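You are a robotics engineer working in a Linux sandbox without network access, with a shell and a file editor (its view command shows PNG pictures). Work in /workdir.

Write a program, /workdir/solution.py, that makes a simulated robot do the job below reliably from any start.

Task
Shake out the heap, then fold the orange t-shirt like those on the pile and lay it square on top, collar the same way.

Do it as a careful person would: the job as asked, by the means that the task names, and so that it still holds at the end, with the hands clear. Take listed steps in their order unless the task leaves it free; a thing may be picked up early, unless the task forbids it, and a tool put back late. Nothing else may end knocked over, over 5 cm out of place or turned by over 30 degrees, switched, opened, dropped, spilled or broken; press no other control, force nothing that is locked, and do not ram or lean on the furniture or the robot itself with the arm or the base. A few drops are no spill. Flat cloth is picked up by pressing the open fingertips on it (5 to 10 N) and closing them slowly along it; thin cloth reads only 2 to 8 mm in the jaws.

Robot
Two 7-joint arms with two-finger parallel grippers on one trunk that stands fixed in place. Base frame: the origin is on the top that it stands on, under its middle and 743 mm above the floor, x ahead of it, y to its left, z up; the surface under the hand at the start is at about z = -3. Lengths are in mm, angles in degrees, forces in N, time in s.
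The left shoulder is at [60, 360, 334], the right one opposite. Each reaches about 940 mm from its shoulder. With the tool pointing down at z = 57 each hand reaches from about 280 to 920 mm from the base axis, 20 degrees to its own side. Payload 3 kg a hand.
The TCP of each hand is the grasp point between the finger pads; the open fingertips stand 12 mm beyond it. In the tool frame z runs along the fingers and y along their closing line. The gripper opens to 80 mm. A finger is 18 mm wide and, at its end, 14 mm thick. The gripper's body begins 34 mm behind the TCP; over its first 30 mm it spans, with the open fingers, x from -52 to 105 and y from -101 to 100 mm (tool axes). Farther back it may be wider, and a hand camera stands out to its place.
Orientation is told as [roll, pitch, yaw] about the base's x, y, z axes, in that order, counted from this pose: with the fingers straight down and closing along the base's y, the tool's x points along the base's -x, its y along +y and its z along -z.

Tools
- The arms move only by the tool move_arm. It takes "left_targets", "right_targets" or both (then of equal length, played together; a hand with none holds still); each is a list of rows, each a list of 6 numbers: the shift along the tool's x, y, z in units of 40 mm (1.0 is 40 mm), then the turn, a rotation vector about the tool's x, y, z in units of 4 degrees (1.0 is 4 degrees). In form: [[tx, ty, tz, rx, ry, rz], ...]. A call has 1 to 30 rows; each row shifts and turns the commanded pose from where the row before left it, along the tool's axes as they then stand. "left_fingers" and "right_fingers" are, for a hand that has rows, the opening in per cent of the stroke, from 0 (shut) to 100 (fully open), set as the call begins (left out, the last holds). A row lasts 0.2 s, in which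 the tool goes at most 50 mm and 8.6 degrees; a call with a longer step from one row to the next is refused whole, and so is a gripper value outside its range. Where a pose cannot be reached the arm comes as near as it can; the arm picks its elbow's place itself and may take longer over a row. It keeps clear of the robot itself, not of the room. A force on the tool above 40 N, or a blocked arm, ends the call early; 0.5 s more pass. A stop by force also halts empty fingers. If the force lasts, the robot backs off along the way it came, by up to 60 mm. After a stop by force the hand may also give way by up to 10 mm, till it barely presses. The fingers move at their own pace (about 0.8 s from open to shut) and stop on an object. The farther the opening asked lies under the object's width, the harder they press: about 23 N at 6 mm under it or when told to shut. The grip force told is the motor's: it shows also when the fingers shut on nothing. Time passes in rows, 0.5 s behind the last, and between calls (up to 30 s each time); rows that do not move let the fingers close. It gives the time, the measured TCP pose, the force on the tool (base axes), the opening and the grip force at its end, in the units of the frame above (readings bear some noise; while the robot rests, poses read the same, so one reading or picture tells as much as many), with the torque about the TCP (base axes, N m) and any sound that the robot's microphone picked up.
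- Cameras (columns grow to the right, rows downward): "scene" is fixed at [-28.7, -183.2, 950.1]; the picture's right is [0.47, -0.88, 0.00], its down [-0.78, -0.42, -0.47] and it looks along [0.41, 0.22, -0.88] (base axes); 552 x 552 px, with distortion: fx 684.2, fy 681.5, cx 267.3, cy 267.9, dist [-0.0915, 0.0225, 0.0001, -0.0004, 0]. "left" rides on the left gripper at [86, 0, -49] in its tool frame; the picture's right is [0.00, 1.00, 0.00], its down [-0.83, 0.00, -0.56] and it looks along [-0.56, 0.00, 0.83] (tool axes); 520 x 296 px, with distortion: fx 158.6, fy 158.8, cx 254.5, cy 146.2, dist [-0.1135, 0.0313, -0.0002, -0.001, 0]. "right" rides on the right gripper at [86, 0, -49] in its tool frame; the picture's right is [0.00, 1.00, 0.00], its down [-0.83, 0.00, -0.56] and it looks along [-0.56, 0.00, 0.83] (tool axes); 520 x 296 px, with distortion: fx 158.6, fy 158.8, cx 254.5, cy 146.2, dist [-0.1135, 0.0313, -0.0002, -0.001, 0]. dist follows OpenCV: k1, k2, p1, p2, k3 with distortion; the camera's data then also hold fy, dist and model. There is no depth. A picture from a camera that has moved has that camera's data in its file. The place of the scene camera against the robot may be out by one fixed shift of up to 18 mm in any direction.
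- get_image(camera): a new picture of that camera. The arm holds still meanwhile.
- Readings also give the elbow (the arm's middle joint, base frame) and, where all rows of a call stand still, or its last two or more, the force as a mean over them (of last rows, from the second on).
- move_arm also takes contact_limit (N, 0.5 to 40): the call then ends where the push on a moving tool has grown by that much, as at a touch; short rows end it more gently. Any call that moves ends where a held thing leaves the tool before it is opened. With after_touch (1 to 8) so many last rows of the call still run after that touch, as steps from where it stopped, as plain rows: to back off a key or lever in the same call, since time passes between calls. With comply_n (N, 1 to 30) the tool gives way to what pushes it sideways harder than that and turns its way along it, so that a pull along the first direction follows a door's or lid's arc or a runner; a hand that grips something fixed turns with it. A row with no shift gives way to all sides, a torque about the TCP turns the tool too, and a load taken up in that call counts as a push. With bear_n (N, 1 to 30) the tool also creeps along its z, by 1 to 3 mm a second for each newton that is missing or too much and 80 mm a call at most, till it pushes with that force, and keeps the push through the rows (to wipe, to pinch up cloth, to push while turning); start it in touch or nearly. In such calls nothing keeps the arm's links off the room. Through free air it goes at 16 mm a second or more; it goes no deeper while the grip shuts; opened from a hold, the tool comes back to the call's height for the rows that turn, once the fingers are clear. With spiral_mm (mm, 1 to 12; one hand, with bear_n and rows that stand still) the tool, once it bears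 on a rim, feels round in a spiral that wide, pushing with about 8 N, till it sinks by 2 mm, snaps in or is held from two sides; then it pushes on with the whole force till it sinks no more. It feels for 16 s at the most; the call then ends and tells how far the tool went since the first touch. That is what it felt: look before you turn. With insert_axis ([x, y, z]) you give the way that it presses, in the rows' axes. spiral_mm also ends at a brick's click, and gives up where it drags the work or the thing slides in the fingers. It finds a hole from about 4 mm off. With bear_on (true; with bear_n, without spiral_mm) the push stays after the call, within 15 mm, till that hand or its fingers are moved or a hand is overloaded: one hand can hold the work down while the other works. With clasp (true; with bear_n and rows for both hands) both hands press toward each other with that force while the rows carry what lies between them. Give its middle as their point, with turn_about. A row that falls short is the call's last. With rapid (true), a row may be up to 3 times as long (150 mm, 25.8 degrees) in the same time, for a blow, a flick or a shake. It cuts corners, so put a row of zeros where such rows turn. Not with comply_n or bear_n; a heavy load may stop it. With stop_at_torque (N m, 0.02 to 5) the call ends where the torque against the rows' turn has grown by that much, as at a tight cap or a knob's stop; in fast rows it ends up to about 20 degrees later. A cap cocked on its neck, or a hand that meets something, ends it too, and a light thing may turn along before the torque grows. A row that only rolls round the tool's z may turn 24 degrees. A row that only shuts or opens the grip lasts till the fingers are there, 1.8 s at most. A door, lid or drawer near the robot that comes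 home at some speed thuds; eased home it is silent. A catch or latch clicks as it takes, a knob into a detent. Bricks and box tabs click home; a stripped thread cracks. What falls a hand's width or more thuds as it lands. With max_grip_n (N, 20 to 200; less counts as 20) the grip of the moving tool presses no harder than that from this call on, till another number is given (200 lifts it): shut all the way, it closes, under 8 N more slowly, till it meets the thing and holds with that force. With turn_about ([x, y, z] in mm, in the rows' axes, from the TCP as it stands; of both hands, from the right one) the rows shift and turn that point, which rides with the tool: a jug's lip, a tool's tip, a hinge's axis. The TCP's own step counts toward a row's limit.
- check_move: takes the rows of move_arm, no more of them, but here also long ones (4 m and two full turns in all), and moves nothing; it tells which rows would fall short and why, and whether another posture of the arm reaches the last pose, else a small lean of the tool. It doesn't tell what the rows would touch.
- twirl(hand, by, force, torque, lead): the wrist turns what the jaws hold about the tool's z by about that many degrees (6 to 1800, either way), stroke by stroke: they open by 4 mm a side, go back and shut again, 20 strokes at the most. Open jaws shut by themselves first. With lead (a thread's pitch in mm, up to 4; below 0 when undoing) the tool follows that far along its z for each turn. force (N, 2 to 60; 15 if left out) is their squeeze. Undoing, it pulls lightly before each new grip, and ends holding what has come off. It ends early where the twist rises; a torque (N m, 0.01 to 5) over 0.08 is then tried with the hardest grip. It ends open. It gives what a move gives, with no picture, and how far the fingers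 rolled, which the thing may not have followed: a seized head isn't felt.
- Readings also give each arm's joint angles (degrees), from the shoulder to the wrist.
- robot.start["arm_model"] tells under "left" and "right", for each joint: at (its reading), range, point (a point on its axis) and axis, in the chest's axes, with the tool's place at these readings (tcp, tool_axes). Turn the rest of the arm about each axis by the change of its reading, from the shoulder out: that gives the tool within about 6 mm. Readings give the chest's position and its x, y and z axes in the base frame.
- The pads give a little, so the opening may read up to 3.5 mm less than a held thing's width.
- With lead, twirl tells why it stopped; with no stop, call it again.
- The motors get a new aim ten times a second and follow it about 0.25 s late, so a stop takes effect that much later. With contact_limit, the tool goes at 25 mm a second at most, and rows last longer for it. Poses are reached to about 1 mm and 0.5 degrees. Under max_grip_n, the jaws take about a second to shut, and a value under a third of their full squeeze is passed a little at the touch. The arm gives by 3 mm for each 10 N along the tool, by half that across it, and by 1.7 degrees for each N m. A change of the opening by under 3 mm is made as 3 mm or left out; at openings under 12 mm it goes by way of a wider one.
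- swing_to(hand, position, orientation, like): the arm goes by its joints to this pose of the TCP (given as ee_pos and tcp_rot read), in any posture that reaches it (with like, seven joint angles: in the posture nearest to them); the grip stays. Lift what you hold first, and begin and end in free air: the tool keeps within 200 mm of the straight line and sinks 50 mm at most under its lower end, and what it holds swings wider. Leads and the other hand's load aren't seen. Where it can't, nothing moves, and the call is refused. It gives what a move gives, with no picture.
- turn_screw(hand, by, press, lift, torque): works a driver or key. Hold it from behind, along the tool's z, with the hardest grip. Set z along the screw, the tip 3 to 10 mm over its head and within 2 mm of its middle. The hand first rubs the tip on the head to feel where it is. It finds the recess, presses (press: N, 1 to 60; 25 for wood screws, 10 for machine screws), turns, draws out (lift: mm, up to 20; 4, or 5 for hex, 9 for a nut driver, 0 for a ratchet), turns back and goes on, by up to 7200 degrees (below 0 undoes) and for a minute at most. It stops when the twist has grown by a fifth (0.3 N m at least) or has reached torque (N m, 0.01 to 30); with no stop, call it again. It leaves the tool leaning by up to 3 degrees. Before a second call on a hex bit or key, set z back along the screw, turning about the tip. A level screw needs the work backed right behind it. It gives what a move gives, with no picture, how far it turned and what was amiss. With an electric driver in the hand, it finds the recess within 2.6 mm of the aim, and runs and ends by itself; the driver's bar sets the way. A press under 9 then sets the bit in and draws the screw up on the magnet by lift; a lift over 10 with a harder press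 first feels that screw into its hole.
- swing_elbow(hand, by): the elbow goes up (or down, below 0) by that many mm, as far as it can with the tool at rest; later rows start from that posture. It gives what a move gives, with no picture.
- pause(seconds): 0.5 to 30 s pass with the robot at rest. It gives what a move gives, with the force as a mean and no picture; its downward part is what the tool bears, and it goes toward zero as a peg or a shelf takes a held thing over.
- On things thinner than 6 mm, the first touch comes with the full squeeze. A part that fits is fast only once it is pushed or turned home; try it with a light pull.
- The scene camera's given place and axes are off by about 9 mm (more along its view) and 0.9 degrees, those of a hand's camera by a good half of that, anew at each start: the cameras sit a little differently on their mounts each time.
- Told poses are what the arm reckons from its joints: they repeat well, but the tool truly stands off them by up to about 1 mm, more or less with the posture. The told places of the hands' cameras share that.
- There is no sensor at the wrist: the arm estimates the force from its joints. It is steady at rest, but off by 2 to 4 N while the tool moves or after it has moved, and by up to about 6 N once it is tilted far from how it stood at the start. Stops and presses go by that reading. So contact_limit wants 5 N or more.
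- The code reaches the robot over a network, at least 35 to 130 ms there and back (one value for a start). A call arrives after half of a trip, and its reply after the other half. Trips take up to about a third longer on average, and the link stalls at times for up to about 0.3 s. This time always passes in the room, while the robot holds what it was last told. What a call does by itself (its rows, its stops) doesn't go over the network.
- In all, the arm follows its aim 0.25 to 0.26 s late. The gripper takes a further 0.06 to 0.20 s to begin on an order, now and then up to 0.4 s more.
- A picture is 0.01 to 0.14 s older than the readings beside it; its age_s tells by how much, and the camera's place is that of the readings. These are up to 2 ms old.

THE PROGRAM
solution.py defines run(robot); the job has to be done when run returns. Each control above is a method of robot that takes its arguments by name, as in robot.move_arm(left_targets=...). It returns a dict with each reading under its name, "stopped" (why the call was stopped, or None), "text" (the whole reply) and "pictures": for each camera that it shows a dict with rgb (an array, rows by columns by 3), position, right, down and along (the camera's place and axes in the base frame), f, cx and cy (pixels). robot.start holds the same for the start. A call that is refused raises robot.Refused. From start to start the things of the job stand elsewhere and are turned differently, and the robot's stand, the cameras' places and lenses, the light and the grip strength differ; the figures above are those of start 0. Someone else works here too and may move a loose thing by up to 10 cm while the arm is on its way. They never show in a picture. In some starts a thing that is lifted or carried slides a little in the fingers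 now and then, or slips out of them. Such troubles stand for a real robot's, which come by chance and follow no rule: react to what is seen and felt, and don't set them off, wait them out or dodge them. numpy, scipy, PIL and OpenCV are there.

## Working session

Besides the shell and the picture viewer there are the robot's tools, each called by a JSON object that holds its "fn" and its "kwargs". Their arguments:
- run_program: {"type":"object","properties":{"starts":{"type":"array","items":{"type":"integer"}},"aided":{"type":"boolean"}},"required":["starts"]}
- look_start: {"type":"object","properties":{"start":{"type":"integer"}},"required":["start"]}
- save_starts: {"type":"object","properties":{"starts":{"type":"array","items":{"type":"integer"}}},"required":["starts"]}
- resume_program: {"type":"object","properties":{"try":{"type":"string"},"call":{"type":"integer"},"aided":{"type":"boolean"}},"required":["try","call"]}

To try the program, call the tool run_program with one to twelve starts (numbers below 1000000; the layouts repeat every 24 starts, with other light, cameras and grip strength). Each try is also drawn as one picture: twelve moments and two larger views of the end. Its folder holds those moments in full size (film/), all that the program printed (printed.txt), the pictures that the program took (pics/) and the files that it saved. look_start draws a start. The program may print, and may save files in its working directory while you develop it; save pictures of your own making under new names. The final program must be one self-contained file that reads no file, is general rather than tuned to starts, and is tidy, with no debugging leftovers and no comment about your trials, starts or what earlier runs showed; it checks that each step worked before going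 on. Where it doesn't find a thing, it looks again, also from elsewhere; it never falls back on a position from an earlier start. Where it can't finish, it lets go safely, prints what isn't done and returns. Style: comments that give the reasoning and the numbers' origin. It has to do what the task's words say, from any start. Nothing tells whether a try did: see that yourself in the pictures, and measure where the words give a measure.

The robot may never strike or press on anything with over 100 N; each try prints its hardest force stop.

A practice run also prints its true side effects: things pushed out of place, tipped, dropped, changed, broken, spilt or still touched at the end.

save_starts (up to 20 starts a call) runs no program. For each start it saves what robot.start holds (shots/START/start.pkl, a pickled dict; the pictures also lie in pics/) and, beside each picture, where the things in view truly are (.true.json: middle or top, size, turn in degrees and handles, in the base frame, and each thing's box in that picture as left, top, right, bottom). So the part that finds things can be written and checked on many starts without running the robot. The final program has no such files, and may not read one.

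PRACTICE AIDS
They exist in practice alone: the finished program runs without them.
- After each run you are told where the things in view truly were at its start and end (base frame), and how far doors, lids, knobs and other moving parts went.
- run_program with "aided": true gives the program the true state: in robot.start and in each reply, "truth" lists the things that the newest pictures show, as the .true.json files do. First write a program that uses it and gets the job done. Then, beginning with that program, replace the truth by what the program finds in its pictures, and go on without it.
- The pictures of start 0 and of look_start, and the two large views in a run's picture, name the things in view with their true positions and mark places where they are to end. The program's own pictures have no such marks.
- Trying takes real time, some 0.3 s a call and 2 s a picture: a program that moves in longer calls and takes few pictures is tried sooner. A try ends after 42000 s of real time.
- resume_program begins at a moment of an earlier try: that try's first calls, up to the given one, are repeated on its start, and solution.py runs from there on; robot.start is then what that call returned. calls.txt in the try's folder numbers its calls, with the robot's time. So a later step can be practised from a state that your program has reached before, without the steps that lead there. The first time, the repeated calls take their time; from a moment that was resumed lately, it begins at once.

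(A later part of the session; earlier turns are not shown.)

```bash
cd /workdir && cat src/40_plan.py
```

```text
# ---------------------------------------------------------------- where there is room

# Plans count heights from the table. A "hold" is a pair of poses, left and right of a heading;
# a "place" is a frame as [x, y, angle]; a "merit" is the least room that is left, in mm.
AMPLE = 30                        # more room than this is no better
OVERHANG = 70                     # so much cloth may hang over the table's edge
FINGER_ROOM = 32                  # open fingers need flat table this far round the TCP
ON_TABLE = FINGERTIP + 2          # the TCP's height in a pinch
STEP_OFF = 25                     # opening fingers step ahead, or the rear one pushes the cloth back
ROBOT_FEET = (box(-100, 135, 275, 445), box(-100, 135, -445, -275), 52 * heading(np.arange(0, 360, 30)))
FOOT_PLATES = (box(-110, 160, 260, 460), box(-110, 160, -460, -260))      # thin: cloth may lie on them


def hold(points, z, angle, tilt=0):
    """Poses for two hands at points to the left and right of a heading, closing along it.

    The cameras point away from each other. A positive tilt points the fingertips ahead.
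    """
    sides = np.array([1, -1])
    z, angle, tilt = (np.asarray(v, float)[..., None] for v in (z, angle, tilt))
    span = norm(np.diff(points, axis=-2))
    # Hands that are close lean apart, to make room for the wrists.
    return pose(points, z, angle - 90 * sides, np.interp(span, (0, 1, 170, 270), (0, -13, -13, 0)), tilt * sides)


def pinch_at(left, right):
    """A series of one hold, on the table, closing across the line between its points."""
    points = np.array([left, right], float)
    return hold(points, ON_TABLE, angle_of(points[0] - points[1]) - 90)[None]


def abreast(middle, angle, span):
    half = left_of(heading(angle)) * np.asarray(span)[..., None] / 2
    return np.stack([middle + half, middle - half], -2)


def in_places(local, places):
    """Points or poses of a local frame in the base frame, for each place of that frame."""
    places = places.reshape(places.shape[:-1] + (1,) * (local.ndim - 1) + (3,))
    ahead = heading(places[..., 2])
    xy = places[..., :2] + local[..., :1] * ahead + local[..., 1:2] * left_of(ahead)
    if local.shape[-1] == 2:
        return xy
    return pose(xy, local[..., 2], local[..., 3] + places[..., 2], local[..., 4], local[..., 5])


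def probes_of(outline):
    edge = outline_points(outline, 30)
    return np.vstack([outline, edge, (edge[::2] + edge.mean(0)) / 2])


def best_places(rate, fresh):
    """Search about the given places for the best ones at each heading; gives their merits too."""
    dice = np.random.default_rng(0)
    places, merits = np.zeros((0, 3)), np.zeros(0)
    for spread in (30, 15, 8, 0):
        places, merits = np.vstack([places, fresh]), np.append(merits, rate(fresh))
        order, sector = np.argsort(-merits), places[:, 2] % 360 // 10
        keep = np.concatenate([order[sector[order] == k][:6] for k in range(36)])
        keep = keep[merits[keep] > merits.max() - 70]
        places, merits = places[keep], merits[keep]
        fresh = dice.choice(places, 600) + spread * dice.normal(size=(600, 3)) * [1, 1, 0.3]
    return places, merits


class Room:
    """Where on the table cloth can lie and be pinched."""

    def __init__(self, table, pile):
        grid = self.grid = Grid(table.origin, 790, 8)
        on_table = depth_in_box(table.to_local(grid.xy), TABLE_SIZE)
        from_robot = -grid.depth_in(grid.fill(*ROBOT_FEET))
        from_things = np.minimum(from_robot, -grid.depth_in(grid.fill(pile.to_base(PILE_OUTLINE))))
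        self.pile, self.before_pile, self.from_robot = pile, pile.moved((PILE_SIZE[0] + 55, 0)), from_robot
        # The open shirt stays before the mast: it doesn't fit between that and an arm's foot.
        self.for_cloth = np.float32(np.min([AMPLE * (1 + on_table / OVERHANG), 1.5 * from_things, grid.xy[..., 0] + 20], 0))
        self.for_packet = np.minimum(on_table + OVERHANG / 2, from_robot)
        self.for_fingers = np.min([on_table, from_things, -grid.depth_in(grid.fill(*FOOT_PLATES))], 0) - FINGER_ROOM
        ahead = self.for_fingers - norm(grid.xy - (400, 0)) / 2
        self.middle = grid.xy[np.unravel_index(ahead.argmax(), grid.shape)]

    def floor(self, xy):
        return PILE_HEIGHT * (depth_in_box(self.pile.to_local(xy), PILE_SIZE) > -15)

    def over_pile(self, poses):
        """How far a hand's body keeps from the pile. Heights are better known, so they count more."""
        corners = underside(poses)
        beside = -depth_in_box(self.pile.to_local(corners[..., :2]), PILE_SIZE) - 30
        top = PILE_HEIGHT + np.interp(poses[..., 2:3], (25, 60), (2, PACKET_THICKNESS))
        return np.maximum(beside, 4 * (corners[..., 2] - top)).min(-1)

    def margin(self, ways):
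        return least(clearances(ways) + [self.over_pile(way) for way in ways.values()])

    def roomier(self, hand, way, may_turn):
        """A hand's way with its camera on the side on which it has more room."""
        options = leaned(hand, unwound(hand, np.array([way, turned_round(way)])))
        room = least(own_clearances(*arm_shape(hand, options)) + [self.over_pile(options)])
        turn = may_turn & (np.minimum(room[1], AMPLE) > room[0] + 5)
        return np.where(turn[..., None, None], options[1], options[0])

    def manned(self, holds):
        """The ways for each choice of hands that could go through a series of holds.

        Holds whose two points coincide are for one hand. Hands that are close together have no
        room for a camera between them.
        """
        span = norm(holds[..., 0, :2] - holds[..., 1, :2]).min(-1)
        crews = (HANDS, HANDS[::-1]) if span.any() else (HANDS[:1], HANDS[1:])
        return [{hand: self.roomier(hand, holds[..., side, :], (span == 0) | (span > 290))
                 for side, hand in enumerate(crew)} for crew in crews]

    def lying(self, outline, places):
        return self.grid.sample(self.for_cloth, in_places(probes_of(outline), places)).min(-1)

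    def holding(self, holds, places):
        holds = in_places(holds, places)
        reach = np.max([self.margin(ways) for ways in self.manned(holds)], axis=0)
        return np.minimum(self.grid.sample(self.for_fingers, holds[..., 0, :, :2]).min(-1), reach)

    def places(self, outline, later):
        """The best places to lay an outline in; later(places) rates what is to be done there."""
        grid, angles, rooms = self.grid, np.arange(0, 360, 10), []
        for angle in angles:
            cells = np.int32(np.round(Frame((0, 0), angle).to_base(probes_of(outline)) / grid.cell))
            kernel = np.zeros((2 * abs(cells).max() + 1,) * 2, np.uint8)
            kernel[tuple(cells.T + abs(cells).max())] = 1
            rooms.append(cv2.erode(self.for_cloth, kernel, borderValue=-999))
        turn, row, column = np.nonzero(rooms > np.minimum(np.max(rooms) - 50, 0))
        roomy = np.random.default_rng(0).permutation(np.column_stack([grid.xy[row, column], angles[turn]]))

        def rate(places):
            merits = np.minimum([self.lying(outline, places), later(places)], AMPLE)
            return 0.8 * merits.min(0) + 0.2 * merits.max(0)

        return best_places(rate, roomy[:1500])


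def descend(misses, start, lowest, highest):
    """Least squares by damped Newton steps, for a function that rates many trials at once."""
    best, units, stalls = start[None], np.eye(len(start)), 0
    for _ in range(40):
        # Where two clearances are equally tight, only a wide probe shows the way between them.
        here, probe = misses(best)[0], (0.3, 2, 7)[stalls]
        slopes = (misses(best + probe * units) - (misses(best - probe * units) if stalls else here)) / (probe * (1 + bool(stalls)))
        slopes[(np.clip(best - slopes @ here, lowest, highest) == best)[0]] = 0
        steps = [np.linalg.solve(slopes @ slopes.T + damping * units, slopes @ here) for damping in np.logspace(-4, 1, 11)]
        trials = np.clip(best - steps, lowest, highest)
        costs = norm(misses(trials))
        if costs.min() < norm(here) - 0.05:
            best, stalls = trials[[costs.argmin()]], 0
        elif (stalls := stalls + 1) > 2 or norm(here) < 4:
            break
    return best


def eased(room, course, numbers=(), wanted=AMPLE / 2):
    """A scored plan whose hands lean and turn a little, so that the arms have the room wanted.

    course(numbers) gives the ways and the costs of those numbers; each number is given as
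    (first guess, lowest, highest).
    """
    guess, lowest, highest = np.reshape(numbers, (-1, 3)).T
    course = functools.lru_cache(course)
    first, _ = course(tuple(guess))
    plain = np.array(list(first.values()))
    # An arm that reaches past the mast to the other side has to stay before it, and leans that way.
    passing = [hand for hand, way in first.items() if way[0, 0] > 0 > SIDE[hand] * room.pile.origin[1]]
    leans = np.array([(through_gap if hand in passing else leaned)(hand, way) - way for hand, way in first.items()])[..., 3:]
    # Where the hand presses, both fingertips have to be down and to close the right way.
    presses = plain[..., 2] - room.floor(plain[..., :2]) < ON_TABLE + 7
    prices = np.where(presses[..., None], (1 / 4, 1 / 16, 2), (1 / 12, 1 / 16, 1 / 16))

    def leaning(trials):
        ways, costs = zip(*(course(tuple(trial[:len(guess)])) for trial in trials))
        ways = np.array([list(each.values()) for each in ways])
        tilts = trials[:, len(guess):].reshape(-1, *leans.shape)
        ways[..., 3:] += tilts
        return dict(zip(first, np.swapaxes(ways, 0, 1))), [np.array(costs), tilts * prices, np.diff(tilts, axis=2) / 16]

    def shortfalls(trials):
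        ways, costs = leaning(trials)
        ways = {hand: along_way(way, np.arange(3 * way.shape[1] - 2) / 3) for hand, way in ways.items()}
        rooms = [clearance - wanted for clearance in clearances(ways)]
        for hand, way in ways.items():
            rooms += [room.over_pile(way), 4 * (underside(way)[..., 2].min(-1) - PACKET_THICKNESS)]
            if hand in passing:
                rooms.append(8 * (SIDE[hand] * bearing(hand, elbow_and_wrist(hand, way)[1]) + 100))
        costs += [np.minimum(left, 0) / 2 for left in np.broadcast_arrays(*rooms)]
        return np.hstack([cost.reshape(len(cost), -1) for cost in costs])

    best = descend(shortfalls, np.append(guess, leans), np.append(lowest, 0 * leans - 80), np.append(highest, 0 * leans + 80))
    log('eased', round(-norm(shortfalls(best))[0]), best[0, :len(guess)], list(first), abs(best)[0, len(guess):].reshape(-1, 3).max(0), why(room, part(leaning(best)[0], 0)))
    return -norm(shortfalls(best))[0], part(leaning(best)[0], 0)


# ---------------------------------------------------------------- plans for shaking out

DRAG = 40                         # hanging cloth is dragged so far as it is laid, to draw it out
HANGING = 6                       # the pose of a lay's way at which the cloth hangs free
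DIAGONAL = 545                    # from a grip at a cuff to the hem's far corner


def lay_plans(room, points, angle, middle, length, width, places, merits):
    """Scored ways that take the cloth up at one or two points, let it hang and lay it down.

    A place is where the hands let go, a width apart, and the heading on which they get there.
    """
    start = points.mean(0)
    hang = places[:, :2] - (length + DRAG) * heading(places[:, 2])
    # It is first peeled up toward its own middle, so that it isn't dragged over anything.
    carried = np.array([0, 0, 0, 0.25, 0.5, 0.75, 1, 1, 1, 1, 1, 1, 1])
    laid = np.array([0, 0.5, 0.85, 1, 1 + STEP_OFF / (length + DRAG)])
    xy = (start + middle) / 2 + carried[:, None] * (hang - (start + middle) / 2)[:, None]
    xy[:, :2] = start
    xy[:, -5:] += laid[:, None] * (places[:, :2] - hang)[:, None]
    top = length + PILE_HEIGHT + 25
    z = [ON_TABLE, 55, *top * np.array([0.55, 0.8, 0.95, 1, 1, 1]), *np.interp(laid, (0, 1), (length + 15, 28))]
    spans = np.where(np.arange(len(z)) <= HANGING, norm(points[0] - points[-1]), width)
    plans = []
    for turn in ((places[:, 2] - angle) % 360 - extra for extra in (0, 360)):
        angles = angle + carried * turn[:, None]
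        for ways in room.manned(hold(abreast(xy, angles, spans), z, angles)):
            at_pinch = room.margin({hand: way[0, :1] for hand, way in ways.items()})
            if at_pinch > -30:
                reach = room.margin({hand: way[:, 2:] for hand, way in ways.items()})
                scores = np.minimum(merits, reach + 5) + np.minimum(np.maximum(merits, reach), 0) + min(at_pinch, 10) - abs(turn) / 20
                plans += [(scores[k], {hand: way[k] for hand, way in ways.items()})
                          for k in np.argsort(-scores)[:3] if reach[k] > -50]
    return plans


def plans_by_tip(room, cloth, tips):
    """Hung from one point, the shirt is drawn into a strip whose far end is a corner."""
    places = room.places(box(-DIAGONAL, 20, -100, 100), lambda places: np.min(
        [room.holding(pinch_at((0, 0), (-490, y)), places) for y in (-70, 70)], axis=0))
    for tip in tips:
        yield [(score - abs(askew) / 2, ways) for askew in (0, -45, 45, 90) for score, ways in
               lay_plans(room, cloth.inside(tip, 16)[None], angle_of(tip - cloth.middle) + 90 + askew,
                         cloth.middle, DIAGONAL - 15, 0, *places)]


def plans_by_ends(room, cloth):
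    """Drawn taut between two corners, the shirt hangs flat but for one fold."""
    points = np.array([cloth.inside(end, 14) for end in cloth.ends()])
    # The other corners then lie about 330 behind the hands and 120 to 160 from the middle.
    half = np.array([[10, 290], [-150, 270], [-340, 165]])
    next_grips = [((0, 260), (-315, 120)), ((0, -260), (-315, -120)), ((-325, 160), (-325, -160))]
    places = room.places(np.vstack([half, half[::-1] * MIRROR]), lambda places: np.min(
        [room.holding(pinch_at(*pair), places) for pair in next_grips], axis=0))
    return [plan for pair in (points, points[::-1]) for plan in
            lay_plans(room, pair, angle_of(pair[0] - pair[1]) - 90, cloth.middle, 320, DIAGONAL, *places)]


# Corners with the direction in which they jut out, and pairs of them that the whole shirt can
# hang from, with a cost: from the shoulders, the sleeves tend to flop over.
CORNERS = {"hem": (HEM, heading(140)), "cuff": (CUFF, heading(80)), "shoulder": (SHOULDER_SEAM - (-4, 14), heading(20))}
EDGES = ((("hem", -1), ("hem", 1), 0), (("shoulder", 1), ("shoulder", -1), 15),
         (("hem", 1), ("cuff", 1), 10), (("cuff", -1), ("hem", -1), 10))


def plans_by_edge(room, cloth, lie):
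    """Hung from both ends of an edge, the shirt comes to lie flat; it is to lie on its front."""
    def later(places):
        sides = np.minimum(side_fold_merits(room, places), AMPLE)
        again = room.holding(pinch_at(HEM - (-18, 18), (HEM - (-18, 18)) * MIRROR), places)
        return np.maximum(sides.max(0) + np.clip(sides.min(0), -80, 0) / 8, np.minimum(again, 0) - 30)

    frames, merits = room.places(FLAT.outline, later)
    front_up = cloth.shows_print() == (lie.past_fold(PRINT) < 0)
    plans = []
    for *ends, cost in EDGES:
        corners, outward = np.stack([np.array(CORNERS[name]) * (1, side) for name, side in ends], 1)
        grips = corners - 24 * outward
        if ((lie.overlap(grips) > -15) & (abs(lie.past_fold(grips)) > 25)).any():
            continue          # a pinch there would catch another part of the shirt as well
        points = np.array([cloth.inside(cloth.corner(corner, unit(corner - grip)) + grip - corner, 14)
                           for corner, grip in zip(lie.place(corners), lie.place(grips))])
        for flips in (False, True):
            pair, lying = (points[::-1], grips[::-1] * MIRROR) if flips else (points, grips)
            turn = angle_of(lying[0] - lying[1]) - 90
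            length = ((lying[0] - FLAT.outline) @ heading(turn)).max()
            places = np.column_stack([in_places(lying.mean(0), frames), frames[:, 2] + turn])
            plans += [(score - cost - 50 * (flips != front_up), ways) for score, ways in
                      lay_plans(room, pair, angle_of(pair[0] - pair[1]) - 90, cloth.middle, length,
                                norm(grips[0] - grips[1]) + 20, places, merits)]
    return plans


# ---------------------------------------------------------------- plans for folding

SIDE_GRIPS = np.array([[22, HEM[1]], [340, 255]])     # the hem's corner and the cuff
SIDE_BITE, END_BITE = 24, 30      # the inner finger comes down so far in from the cloth's edge
BESIDE = 10                       # and the outer one so far beside it


def fold_holds(edges, crease, angle, bite, drop):
    """Holds that take two points of the cloth's edge over a crease, toward a heading."""
    ahead = heading(angle)
    edges = edges[np.argsort(-edges @ left_of(ahead))]
    radius = (crease - edges) @ ahead - bite / 4
    swung = np.array([0, 0, 0.85, 1.15, 1.85, 2, 2])[:, None]
    along = np.maximum(swung * radius, bite)
    along[0] = (bite - BESIDE) / 2
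    along[-1] += STEP_OFF
    # Tilted ahead, the outer finger reaches the table beside the cloth and gets under its edge.
    holds = hold(edges + along[..., None] * ahead, FINGERTIP + drop, angle, [5, 5, 0, -5, -15, -15, -15])
    # The path is lower than a circle, so that the flap stays slack and doesn't lift the rest.
    holds[..., 2] += 0.8 * (1 - abs(swung - 1)) * (radius - bite / 2)
    holds[0, :, 2] = ON_TABLE + 2
    return holds


def side_fold(side, cloth, frame, bite):
    edges = np.array([cloth.edge_from(frame, (x, 0), (0, side)) for x in SIDE_GRIPS[:, 0]])
    return fold_holds(edges, (0, side * CREASE), -90 * side, bite, 13)


def end_fold(cloth, frame, bite):
    """The collar's half goes over the rest; the crease takes up about 12 mm of it."""
    beside_neck = [cloth.edge_from(frame, (385, 0), (0, side)) - (0, 20 * side) for side in (1, -1)]
    edges = np.array([cloth.edge_from(frame, point, (1, 0)) for point in beside_neck])
    return fold_holds(edges, (frame.to_local(cloth.edge)[:, 0].max() - PILE_SIZE[0] - 12, 0), 180, bite, 20)


def side_fold_merits(room, places):
    folds = (fold_holds(SIDE_GRIPS * (1, side), (0, side * CREASE), -90 * side, SIDE_BITE, 13) for side in (1, -1))
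    return np.array([room.holding(holds[::2], places) for holds in folds])


def slide_plans(room, frame, outline, press, later, lead):
    """Scored ways that press on the cloth and slide it, to where later(places) is good enough.

    Cloth that reaches far from the fingers can only be pulled, in the direction lead.
    """
    here, shares = frame.place, np.linspace(0, 1, 5)[:, None]

    def paths(places):
        return here + shares * (places - here)[:, None]

    def rate(places):
        merits = [later(places), room.lying(outline, paths(places)[:, 2:]).min(-1) + 15,
                  room.holding(press, places), np.full(len(places), AMPLE)]
        moves = frame.to_local(in_places(outline, places)) - outline
        if lead is not None:
            merits.append((moves @ lead - 0.7 * abs(moves @ left_of(lead))).min(-1) + AMPLE)
        return np.min(merits, axis=0) - norm(moves).mean(-1) / 12

    dice = np.random.default_rng(0)
    by_pile = frame.moved(*frame.offset_of(room.before_pile)).place
    places, merits = best_places(rate, np.vstack([dice.normal(about, spread, (400, 3)) for about, spread in (
        (here, (30, 30, 8)), (here, (90, 90, 25)), (here, (200, 200, 90)), (by_pile, (30, 30, 8)))]))
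    plans = []
    for ways in room.manned(in_places(press[0], paths(places))):
        scores = merits + 2 * np.minimum(room.margin(ways), 0)
        plans += [(scores[k], {hand: way[k] for hand, way in ways.items()}) for k in np.argsort(-scores)[:3]]
    return plans


# ---------------------------------------------------------------- plans for stacking

# The folded shirt, the "packet", is always held at its folded edge, where no layer can escape.
ON_PILE = PILE_HEIGHT + FINGERTIP + 14        # the TCP's height as it lets go over the pile
OVER_PILE = 5                     # the pose of a carry's way at which the packet hangs by the pile
AXLE = 195                        # a dragged packet follows like a trailer with its axle so far back


def folded_edge(ys, inward):
    return np.array([[inward - PILE_SIZE[0] / 2, y] for y in ys])


def misplacement(packet, pile):
    """How far the packet's worst edge lies from the pile's."""
    return abs(pile.to_local(packet.to_base(PACKET.outline)) - PACKET.outline).max()


def carry_course(room, packet, hands, turned, quitter, numbers):
    """Two hands hang the packet from its corners and lay it on the pile, collar first.

    Where an arm can't follow, it may be laid short, on an arc, to be dragged on afterwards, and
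    the quitter may let go at some height. A turned hand has its camera toward the other hand.
    """
    *detour, swerve, lift, short, bend, height = numbers
    arc = short / 160 * np.degrees(bend / 100)
    axle = AXLE - PILE_SIZE[0] / 2
    goal = room.pile.moved((axle, 0) + short * heading(arc / 2), arc).moved((-axle, 0))
    length, half = PILE_SIZE[0] - END_BITE / 2, CREASE - 18
    top = length + PILE_HEIGHT + 45
    turn = wrap(goal.angle - packet.angle)
    middles = np.vstack([packet.to_base(folded_edge([0], x)) for x in ((END_BITE - BESIDE) / 2, END_BITE, 140, 160)]
                        + [goal.to_base(folded_edge([0], x)) for x in
                           (PILE_SIZE[0] + 40, 152, 0.75 * height + 10, END_BITE / 2, END_BITE / 2 - STEP_OFF)])
    middles = np.insert(middles, 4, middles[3:5].mean(0) + detour, axis=0)
    angles = packet.angle + 180 + np.array([0] * 4 + [turn / 2 + swerve] + [turn] * 5)
    floor = room.floor(middles[1])
    z = [floor + ON_TABLE + 6, floor + 42, floor + 0.75 * length + 12, top, top + lift, top + lift / 2,
         PILE_HEIGHT + 150, PILE_HEIGHT + height, ON_PILE, ON_PILE]
    holds = hold(abreast(middles, angles, 2 * half), z, angles, [-5, -5, 0, 0, 0, 0, 0, -5, -15, -15])
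    ways = {}
    for hand, way, about in zip(hands, np.swapaxes(holds, 0, 1), turned):
        if hand == quitter:
            way[-2:] = raised(way[-4], 50)
        ways[hand] = unwound(hand, turned_round(way) if about else way)
    # The hanging packet has to pass the mast and the arms' feet, and to find room where it lands.
    sides = abreast(middles[3:7], angles[3:7], PILE_SIZE[1])
    swept = ndimage.zoom(sides, (4, 2, 1), order=1, mode="nearest").reshape(-1, 2)
    rooms = room.grid.sample(room.from_robot, swept) - 15, room.grid.sample(room.for_packet, goal.to_base(PACKET.edge[::3]))
    return ways, np.concatenate([np.minimum(np.concatenate(rooms), 0) / 5, np.array([*detour, 2 * swerve, lift]) / 60,
                                 [short / 8, bend / 25, (height - 50) / 8]])


def carry_plans(room, packet, wanted):
    """The best few scored ways for the carry, worked out from several first guesses."""
    far_hand = max(HANDS, key=lambda hand: norm(room.pile.origin - SHOULDER[hand][:2]))
    plans = []
    for (quitter, short), turned, hands in itertools.product(
            ((None, 0), (far_hand, 0), (far_hand, 90), (far_hand, 180)), ((0, 0), (0, 1), (1, 0)), (HANDS, HANDS[::-1])):
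        numbers = [(0, -300, 300), (0, -300, 300), (0, -80, 80), (120 if quitter else 10, 0, 200), (short, 0, 260),
                   (0, -100, 100), (100 if quitter else 50, 50, 110)]
        course = functools.partial(carry_course, room, packet, hands, turned, quitter)
        ways, _ = course(np.array(numbers)[:, 0])
        crossed = (ways["left"] - ways["right"])[[0, OVER_PILE], 1].min() < -110
        if not crossed and least(clearances({hand: leaned(hand, way[:1]) for hand, way in ways.items()})) > -25:
            score, ways = eased(room, course, numbers, wanted)
            plans.append((score - 8 * bool(quitter), ways))
            if score > -6:
                break
    return sorted(plans, key=lambda plan: -plan[0])[:4]


def drag_plans(room, packet):
    """One hand drags the packet onto the pile by the middle of its folded edge."""
    start, end = (frame.to_base(folded_edge([0], END_BITE / 2))[0] for frame in (packet, room.pile))
    if (start - end) @ packet.x < 10:
        return []
    distance, shares = norm(end - start), np.linspace(0, 1, 9)[:, None]

    def path(bow):
        return start + shares * (end - start) + bow * np.sin(np.pi * shares) * left_of(end - start)

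    def askew(bow):
        angle = packet.angle
        for step in np.diff(path(bow), axis=0):
            angle -= np.degrees(step @ left_of(heading(angle)) / AXLE)
        return abs(wrap(angle - room.pile.angle))

    bow = min(np.linspace(-0.3, 0.3, 31), key=askew)
    if (askew(bow) > 12 or (start - end) @ room.pile.x < 0.6 * distance
            or room.grid.sample(room.from_robot, path(bow)[:5]).min() < CREASE - 25):
        return []
    # Held lower, the drooping corners would catch on the pile's edge and push it along.
    from_ends = np.minimum(shares, 1 - shares)[:, 0] * distance
    heights = ON_PILE + np.where(shares[:, 0] < 0.5, min(distance / 3, 38), np.minimum(0.8 * from_ends, 38))
    xy = np.vstack([packet.to_base(folded_edge([0], (END_BITE - BESIDE) / 2)), packet.to_base(folded_edge([0], END_BITE)),
                    path(bow), end - STEP_OFF * room.pile.x])
    z = [room.floor(start) + ON_TABLE + 6, room.floor(start) + 36, *heights, ON_PILE]
    angles = packet.angle + 180 + np.array([0, 0, *shares[:, 0], 1]) * wrap(room.pile.angle - packet.angle)
    holds = hold(abreast(xy, angles, 0), z, angles, [-5, -5] + [0] * 8 + [-10, -10])
    return [(room.margin(ways), ways) for ways in room.manned(holds)]
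```

```bash
cd /workdir && cat src/50_job.py; cat dev/hook.py
```

```text
# ---------------------------------------------------------------- the job

SURVEY = ((430, 250, 450, 34), (350, 180, 450, 60), (540, 330, 400, 15))      # x, |y|, z, pitch
LEVEL = np.array([1, 1, 0, 0, 0, 0])          # keeps the level part of a change of pose
NEAT, SQUARE = 22, 16             # flaw allowed in an outline, and between the edges on the pile


class Job:
    def __init__(self, robot):
        self.robot, self.arms = robot, Arms(robot)
        self.table_z, self.touches = 0.0, []
        self.cameras = self.table = self.room = self.views = self.last_seen = None
        self.allowance = 0        # grows with each fresh beginning, so that the job comes to an end

    # -------- looking

    def picture(self, hand):
        return self.robot.get_image(camera=hand)["pictures"][hand]

    def view(self, goals):
        self.arms.travel(goals)
        self.arms.stay(goals, STROKE)
        return [View(self.picture(hand), self.cameras[hand]) for hand in goals]

    def survey(self):
        """Look all round for the table, the pile and the shirt; from elsewhere if one is missed."""
        for ahead, up in ((0, 0), (60, 90), (-50, -50)):
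            pictures = {hand: [] for hand in HANDS}
            for x, y, z, pitch in SURVEY:
                self.arms.travel({hand: pose((x + ahead, y * SIDE[hand]), z + up, 0, pitch) for hand in HANDS})
                self.arms.stay(HANDS, STROKE)
                for hand in HANDS:
                    pictures[hand].append(self.picture(hand))
            self.cameras = {hand: HandCamera(pictures[hand]) for hand in HANDS}
            views = [View(picture, self.cameras[hand]) for hand in HANDS for picture in pictures[hand]]
            self.table = find_table(views)
            pile = find_pile(views, self.table, self.table_z)
            if pile := find_print(self.view_closely(pile.origin), self.table_z + PILE_HEIGHT, pile, 110):
                self.room = Room(self.table, pile)
                if cloth := find_cloth(views[::len(SURVEY)], self.table, self.table_z, pile):
                    self.last_seen = cloth.middle
                    return
        raise Trouble("the shirt or the pile can't be found")

    def view_widely(self, spot):
        """Views from both hands side by side, as nearly over a spot as they get."""
        for share in np.linspace(1, 0.1, 10):
            x, y = (400, 0) + share * (spot + (65, 0) - (400, 0))
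            goals = {hand: pose((x, y + 140 * SIDE[hand]), 430, 0, 20)[None] for hand in HANDS}
            if x > 150 and least(clearances(goals)) > 20:
                with contextlib.suppress(Trouble):
                    return self.view(goals)
        raise Trouble("the hands can't get over the table")

    def view_closely(self, spot):
        """The view from one hand's camera straight over a spot, clear of the fingers."""
        options = [{hand: unwound(hand, pose(spot + 68 * heading(yaw), z, yaw, 17))}
                   for z in (280, 380) for yaw in range(0, 360, 30) for hand in HANDS
                   if spot[0] > 60 or SIDE[hand] * spot[1] >= 0]
        for goals in sorted(options, key=lambda goals: -min(least(clearances(goals)), 40))[:8]:
            with contextlib.suppress(Trouble):
                return self.view(goals)
        raise Trouble("no hand can get over that spot")

    def check_pile(self, views, least_shift):
        """Follow the pile if someone has moved it."""
        pile = find_print(views, self.table_z + PILE_HEIGHT, self.room.pile, 110)
        log('pile', pile and self.room.pile.offset_of(pile))
        if pile and misplacement(pile, self.room.pile) > least_shift:
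            self.room = Room(self.table, pile)

    def look(self, spot, closely=False):
        """See the whole shirt, which should be about a spot."""
        self.views = []
        for _ in range(3):
            self.views += self.view_closely(spot) if closely else self.view_widely(spot)
            self.check_pile(self.views, 30)
            cloth = find_cloth(self.views, self.table, self.table_z, self.room.pile)
            if not cloth:
                self.survey()
                spot, self.views = self.last_seen, []
            elif len(unseen := cloth.cut_off()) > 3:
                spot = unseen.mean(0)
            else:
                break
        if not cloth:
            raise Trouble("the shirt can't be found")
        self.last_seen = cloth.middle
        return cloth

    def see(self, shape, guess):
        """Check that the shirt has a shape, and find its frame."""
        cloth = self.look(guess.to_base(shape.middle), closely=shape is PACKET)
        frame = shape.fit(cloth, guess)
        log('SEE', guess.offset_of(frame), 'flaw', shape.flaw(cloth, frame))
        if shape is not FLAT and shape.flaw(cloth, frame) > NEAT + 15 + self.allowance:
            raise Trouble("a fold came out untidy")
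        return cloth, frame

    # -------- handling cloth

    def get_ready(self, plans, least_score=-150):
        """Bring the hands over the start of the best plan that the arms can carry through."""
        plans = sorted([plan for plan in plans if plan[0] > least_score], key=lambda plan: -plan[0])
        for (score, plan), wanted in itertools.product(plans[:10], (AMPLE / 2, 1.5 * AMPLE)):
            _, ways = eased(self.room, lambda _: (plan, []), wanted=wanted)
            if least(clearances(ways)) > -25 and least(map(self.room.over_pile, ways.values())) > -12:
                ways = {hand: raised(way, self.table_z) for hand, way in ways.items()}
                with contextlib.suppress(Trouble):
                    self.arms.travel({hand: raised(way[0], 110) for hand, way in ways.items()})
                    if self.arms.can_follow(ways):
                        log('READY', round(score), list(ways), why(self.room, ways))
                        return ways

    def press(self, ways, opening, thickness):
        """Lower the open fingertips at the ways' first poses till they press on the cloth."""
        self.arms.follow({hand: raised(way[0], thickness) for hand, way in ways.items()}, GENTLE, opening)
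        self.arms.touch({hand: raised(way[0], self.table_z - 2 - way[0, 2]) for hand, way in ways.items()})
        self.touches += [self.arms.pose(hand)[2] for hand in ways]
        self.table_z = min(min(self.touches) - FINGERTIP - 1, 0)

    def pinch(self, ways, opening, thickness):
        """Close the pressing fingers, drawing a little toward the ways' second poses."""
        arms = self.arms
        self.press(ways, opening, thickness)
        try:
            arms.follow({hand: arms.pose(hand) + (way[1] - way[0]) * LEVEL / 2 for hand, way in ways.items()},
                        30, 0, max_grip_n=20)
        except Trouble:       # a finger that chatters on bare wood stops the call, and the hand eases off
            arms.stay(ways, 0)
        if max(map(arms.opening, ways)) > 4:
            arms.stay(ways)
        return min(map(arms.opening, ways)) > EMPTY_JAWS

    def bear(self, ways, speeds, **options):
        """Move with the cloth and check that it is still held."""
        self.arms.follow(ways, speeds, **options)
        if min(map(self.arms.opening, ways)) < EMPTY_JAWS:
            raise Trouble("the cloth slipped from a hand")

    def release(self, ways, opening):
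        """Open the fingers on the step to the ways' last poses, and rise."""
        self.arms.follow({hand: [raised(way[-2:].mean(0), 3), raised(way[-1], 6)] for hand, way in ways.items()},
                         (30, 60), opening)
        self.arms.rise(ways, 150)

    def let_go(self):
        """Put whatever hangs from the hands down on the free table, open them and lift them clear."""
        arms = self.arms
        holding = {hand: arms.pose(hand) for hand in HANDS if EMPTY_JAWS < arms.opening(hand) < 20}
        with contextlib.suppress(Trouble):
            if any(at[2] > 150 for at in holding.values()):
                arms.travel(holding)
                shift = pose(self.room.middle, 0, 0) - np.mean(list(holding.values()), axis=0) * LEVEL
                arms.follow({hand: [at + shift, raised(at + shift, 90 - at[2])] for hand, at in holding.items()}, CALM)
        with contextlib.suppress(Trouble):
            arms.stay(HANDS, STROKE / 2)
        arms.rise(HANDS, 180)

    def slide(self, frame, shape, press, later, lead=None):
        """Slide the cloth under the fingertips to where there is room; gives its new frame."""
        plans = slide_plans(self.room, frame, shape.outline, press, later, lead)
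        ways = self.get_ready(plans)
        if not ways:
            raise Trouble("there is no room to work on the shirt")
        self.press(ways, STROKE, 26)
        self.arms.follow({hand: raised(way, self.arms.pose(hand)[2] - way[0, 2] - 0.7) for hand, way in ways.items()}, GENTLE)
        self.arms.rise(ways, 150)
        start, end = (Frame(at[:2], at[3]) for at in next(iter(ways.values()))[[0, -1]])
        log('SLID', frame.offset_of(end.moved(*start.offset_of(frame))))
        return end.moved(*start.offset_of(frame))

    # -------- shaking out

    def stretch(self, ways):
        """Part the hands toward the ways' second poses till the cloth is taut; gives the ways so wide."""
        apart = {hand: unit((ways[hand] - ways[OTHER[hand]]) * LEVEL) for hand in HANDS}
        spare = (ways["left"][1] - ways["left"][0]) @ apart["left"][0]
        while spare > 2:
            spare -= min(spare, 8)
            self.bear({hand: ways[hand][1] - spare * apart[hand][1] for hand in HANDS}, BRISK)
            if -np.mean([self.arms.force(hand) @ apart[hand][1, :3] for hand in HANDS]) > 2.8:
                spare += 6
                break
        return {hand: ways[hand] - max(spare, 0) * apart[hand] for hand in HANDS}

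    def shake_and_lay(self, ways, opening):
        if not self.pinch(ways, opening, 12):
            raise Trouble("a pinch caught no cloth")
        self.bear(part(ways, slice(1, HANGING + 1)), (CALM, *[BRISK] * (HANGING - 1)))
        self.arms.raise_elbows(ways)
        ways = part(ways, slice(HANGING, None))
        ways = part(self.stretch(ways) if len(ways) == 2 else ways, slice(1, None))
        hanging, laid = np.mean([way[[0, -1], :2] for way in ways.values()], axis=0)
        flick = pose(50 * unit(laid - hanging), -30, 0)
        self.bear({hand: [way[0] + k * flick for k in (1, 0, 1, 0, 1, 0, 0, 0)] for hand, way in ways.items()},
                  2 * BRISK, rapid=True)
        self.bear(part(ways, slice(1, -1)), (CALM, BRISK, BRISK, CALM))
        self.release(ways, 40)
        self.last_seen = 0.45 * hanging + 0.55 * laid

    def choices(self, cloth, lie, held):
        """Lists of plans, each with the fingers' opening, the most promising first."""
        if lie and lie.misfit(cloth) < 22:
            yield plans_by_edge(self.room, cloth, lie), 40
        if len(held) == 1 and norm(np.subtract(*cloth.ends())) > 480:
            yield plans_by_ends(self.room, cloth), 50
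        tips = sorted(cloth.tips(), key=lambda tip: any(norm(tip - point) < 150 for point in held))
        for plans in plans_by_tip(self.room, cloth, [*tips, cloth.middle + 1]):
            yield plans, 60

    def shake_out(self):
        """Hang, shake and lay the shirt till it lies flat on its front; gives its frame."""
        held, nearly_flat = [], 0
        for _ in range(ROUNDS):
            cloth = self.look(self.last_seen)
            lie = fit_lie(cloth) if cloth.area > 0.5 * FLAT.area else None
            if cloth.area > 0.8 * FLAT.area:
                frame = FLAT.fit(cloth, lie.frame)
                log('FLAT', cloth.shows_print(), 'flaw', FLAT.flaw(cloth, frame), side_fold_merits(self.room, frame.place))
                if (FLAT.flaw(cloth, frame) < NEAT + 4 * nearly_flat and not cloth.shows_print()
                        and side_fold_merits(self.room, frame.place).max() > -14 - 8 * nearly_flat):
                    return frame
                nearly_flat += 1
            if lie: log('LIE', lie.numbers, lie.misfit(cloth), cloth.area, cloth.shows_print())
            for plans, opening in self.choices(cloth, lie, held):
                log('PLANS', opening, np.sort([p[0] for p in plans])[::-1][:6])
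                if ways := self.get_ready(plans):
                    break
            else:
                raise Trouble("the shirt lies out of reach")
            try:
                self.shake_and_lay(ways, opening)
                held = [way[-1, :2] for way in ways.values()]
            except Trouble as trouble:
                print(f"Taking the shirt up again: {trouble}")
                self.let_go()
                held = []
        raise Trouble("the shirt would not lie flat")

    # -------- folding

    def fold(self, shape, frame, holds_for, bite, press, lead=None):
        """Make one fold, first sliding the shirt if the arms lack room; gives its frame."""
        for tries in range(4):
            cloth, frame = self.see(shape, frame)
            holds = holds_for(cloth, frame, bite)
            plans = [(self.room.margin(ways), ways) for ways in self.room.manned(in_places(holds, frame.place))]
            log('FOLD', frame.place, self.room.holding(holds, frame.place), why(self.room, max(plans, key=lambda p: p[0])[1]))
            ways = self.room.holding(holds[::2], frame.place) > -14 - 8 * tries and self.get_ready(plans, -50)
            if not ways:
                frame = self.slide(frame, shape, press, functools.partial(self.room.holding, holds[::2]), lead)
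            elif self.pinch(ways, bite + BESIDE, 8):
                self.bear(part(ways, slice(1, -1)), CALM)
                self.release(ways, 24)
                return frame
            else:
                self.let_go()
                bite += 5
        raise Trouble("a fold could not be made")

    def fold_up(self, frame):
        """Fold both sides in and the collar's half over them; gives the packet's frame."""
        first = (1, -1)[side_fold_merits(self.room, frame.place).argmax()]
        for shape, side, far_edge in ((FLAT, first, HEM[1]), (ONE_SIDE_IN[first], -first, CREASE)):
            y = side * (57 - far_edge)
            frame = self.fold(shape, frame, functools.partial(side_fold, side), SIDE_BITE,
                              pinch_at((380, y), (60, y)), np.array([0, -side]))
        frame = self.fold(STRIP, frame, end_fold, END_BITE, pinch_at((390, 0), (70, 0)))
        cloth, frame = self.see(PACKET, frame.moved((NECK[0] - 1.5 * PILE_SIZE[0], 0), 180))
        edge = np.mean([cloth.edge_from(frame, (0, y), (-1, 0)) for y in (-80, 0, 80)], axis=0)
        return frame.moved(edge + (PILE_SIZE[0] / 2, 0))

    # -------- stacking

    def carry(self, packet):
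        """Carry the packet to the pile with both hands; gives its new frame, or None if they can't."""
        for wanted in (15, 35, 55):
            if ways := self.get_ready(carry_plans(self.room, packet, wanted), -3 * wanted):
                break
        else:
            return None
        if not self.pinch(ways, END_BITE + BESIDE, 20):
            self.let_go()
            return packet
        self.bear(part(ways, slice(1, OVER_PILE + 1)), CALM)
        pile = self.room.pile
        self.check_pile([View(self.picture(hand), self.cameras[hand]) for hand in HANDS], 20)
        moved = self.room.pile.moved(*pile.offset_of(Frame((0, 0), 0)))
        ways = {hand: in_places(way, np.append(moved.origin, wrap(moved.angle))) for hand, way in ways.items()}
        self.bear(part(ways, slice(OVER_PILE + 1, -2)), GENTLE)
        halfway, low = np.mean([way[[-4, -3], :2] for way in ways.values()], axis=0)
        for hand in [hand for hand, way in ways.items() if way[-1, 2] > way[-3, 2]]:
            self.arms.stay([hand], 36)
            self.arms.rise([hand], ways.pop(hand)[-1, 2])
        self.arms.follow(part(ways, -2), GENTLE)
        self.release(ways, 32)
        return Frame(halfway, angle_of(halfway - low)).moved((-30, 0))

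    def drag(self, packet):
        """Drag the packet onto the pile; gives its new frame, or None if it doesn't lie right for that."""
        ways = self.get_ready(drag_plans(self.room, packet))
        if not ways:
            return None
        if not self.pinch(ways, END_BITE + BESIDE, 20):
            self.let_go()
            return packet
        self.arms.follow(part(ways, slice(1, -1)), GENTLE)
        self.release(ways, 32)
        return self.room.pile

    def line_up(self, packet, wanted):
        """Slide the packet before the pile's collar, or else turn it like the pile where both hands reach."""
        before = self.room.before_pile

        def later(places):
            corners = before.to_local(in_places(PACKET.outline, places))
            reach = np.minimum(self.room.holding(pinch_at(*folded_edge((85, -85), 10)), places), wanted)
            return np.maximum(AMPLE - norm(corners - PACKET.outline).mean(-1),
                              reach - wanted - 20 - abs(wrap(places[:, 2] - before.angle)) / 3)

        return self.slide(packet, PACKET, pinch_at((-10, 0), (-10, 0)), later)

    def stack(self, packet):
        """Bring the packet square onto the pile. On the pile's own colour, only its print shows where it is."""
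        def seen_print(views, guess):
            z = self.table_z + PACKET_THICKNESS + self.room.floor(guess.to_base((-40, 0)))
            return find_print(views, z, guess, 50)

        printed = seen_print(self.views, packet)
        if not printed:
            raise Trouble("the folded shirt doesn't show its front")
        offset = printed.offset_of(packet)
        log('PRINT', offset)
        for tries in range(1, 6):
            if self.room.floor(packet.to_base(0.7 * PACKET.edge)).any():
                guess = self.drag(packet) or self.carry(packet)
            else:
                self.check_pile(self.view_closely(self.room.pile.origin), 0)
                guess = self.carry(packet) or self.drag(packet) or self.line_up(packet, tries * AMPLE)
            if not guess:
                break
            self.views = self.view_closely(guess.origin)
            printed = seen_print(self.views, guess) or seen_print(self.view_closely(guess.to_base((-90, 0))), guess)
            dump(self)
            if not printed:
                raise Trouble("the folded shirt came undone")
            packet = printed.moved(*offset)
            log('STACK', guess.offset_of(packet), self.room.pile.offset_of(packet), misplacement(packet, self.room.pile))
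            if misplacement(packet, self.room.pile) < SQUARE:
                break
        return misplacement(packet, self.room.pile)

    def work(self):
        self.survey()
        for self.allowance in ALLOWANCES:
            try:
                off = self.stack(self.fold_up(self.shake_out()))
            except Trouble as trouble:
                print(f"Beginning anew: {trouble}")
                self.let_go()
            else:
                if off > 25:
                    raise Trouble(f"the folded shirt lies {off:.0f} mm off the pile's edges")
                return
        raise Trouble("the shirt is not folded and on the pile")


ROUNDS, ALLOWANCES = 8, (0,)


def run(robot):
    job = Job(robot)
    try:
        job.work()
        print("The shirt is folded and lies on the pile.")
    except Trouble as trouble:
        job.let_go()
        print(f"Not done: {trouble}")

# ======== dev only
import os, pickle, time, traceback
_T0=time.time(); _LOG=open('log.txt','w',buffering=1); _N=[0]; _TRUTH={}
def log(*a): _LOG.write(f'[{time.time()-_T0:.0f}s] '+' '.join(map(str,a))+'\n')
def startno(): return int(os.getcwd().split('start')[-1].split('_')[0])
np.set_printoptions(precision=1,suppress=True,linewidth=200)
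_play=Arms.play
def _play2(self,rows,opening=None,**o):
    try: return _play(self,rows,opening,**o)
    finally:
        r=self.reading
        who=[f.name for f in traceback.extract_stack()[:-1] if 'follow' not in f.name][-2:]
        log(f"t={r['t']}",'>'.join(who[:2]),len(next(iter(rows.values()))),opening,{k:v for k,v in o.items() if k!='rapid'} or '',(r['stopped'] or '')[:90],*[f"{h[0]}:{np.round(self.pose(h),1).tolist()} F{r[h+'_contact_force']} w{r[h+'_gripper_width']} J{np.int32(r[h+'_joint angles'][:4])}" for h in rows])
Arms.play=_play2
_follow=Arms.follow
def _follow2(self,ways,*a,**k):
    try: return _follow(self,ways,*a,**k)
    except Trouble as e:
        log('FAIL',e,{h:np.array(w,ndmin=2)[-1] for h,w in ways.items()},self.reading['text'].replace('\n',' | ')); raise
Arms.follow=_follow2
def _picture(self,hand):
    r=self.robot.get_image(camera=hand)
    for t in r.get('truth') or []: _TRUTH['shirt' if t['name']=='orange t-shirt' else 'pile' if t['centre'][2]>15 else 'low']=t
    return r['pictures'][hand]
Job.picture=_picture
_look=Job.look
def _look2(self,*a,**k):
    _TRUTH.pop('shirt',None)
    c=_look(self,*a,**k); dump(self); return c
def dump(self):
    _N[0]+=1
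    pickle.dump(dict(views=[(v.picture,vars(v.camera)) for v in self.views],cams={h:vars(c) for h,c in self.cameras.items()},table=(self.table.origin,self.table.angle),pile=(self.room.pile.origin,self.room.pile.angle),z=self.table_z,truth=dict(_TRUTH),t=self.arms.reading['t']),open(f'look{_N[0]:02d}.pkl','wb'))
    t=_TRUTH.get('shirt')
    log('LOOK',_N[0],t and (t['own_corners'],t['neck'],t['lies_open'],t['top_z']))
Job.look=_look2
def state():
    t=_TRUTH.get('shirt'); return t and t['lies_open']
def _can(self,ways):
    try: t=self.robot.check_move(**{hand+"_targets":self.rows(hand,w) for hand,w in self.in_steps(ways).items()})['text']
    except self.robot.Refused as e: t='REFUSED '+str(e)
    ok=t.startswith("every row is in reach")
    if not ok: log('CHECK',t[:300].replace('\n',' | '),{h:np.round(w).tolist() for h,w in ways.items()})
    return ok
Arms.can_follow=_can
def restore(job,f):
    d=pickle.load(open('/workdir/runs/'+f,'rb')); job.cameras={}
    for h,c in d['cams'].items(): job.cameras[h]=HandCamera.__new__(HandCamera); job.cameras[h].__dict__.update(c)
    job.table,job.table_z=Frame(*d['table']),d['z']; job.room=Room(job.table,Frame(*d['pile'])); job.touches=[d['z']+13]; _TRUTH.update(d['truth'])
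_S=[0]
def snap(job,cams,name):
    for c in cams:
        _S[0]+=1; im=job.robot.get_image(camera=c)['pictures'][c]['rgb']
        cv2.imwrite(f'snap{_S[0]:02d}_{name}_{c[0]}.png',np.ascontiguousarray(np.array(im,np.uint8)[...,::-1]))
_run=run
def run(robot):
    try: _run(robot)
    except Exception as e: log(traceback.format_exc()); print('CRASH',repr(e))
def why(room,ways):
    W={hand: np.array(ways.get(hand, PARKED[hand][None]),ndmin=2) for hand in HANDS}
    c=dict(zip('jointL mastL selfL jointR mastR selfR arms'.split(),clearances(W)))
    for h,w in ways.items():
        c['pile'+h[0]]=room.over_pile(w); c['fing'+h[0]]=room.grid.sample(room.for_fingers,w[:1,:2])
        sp=norm(elbow_and_wrist(h,w)[1]-SHOULDER[h]); c['far'+h[0]]=WRIST_SPAN[1]-sp-.01; c['near'+h[0]]=sp-WRIST_SPAN[0]-.01
    return ' '.join(f'{k}@{v.argmin()}={v.min():.0f}' for k,v in sorted(c.items(),key=lambda kv:kv[1].min())[:3])
```

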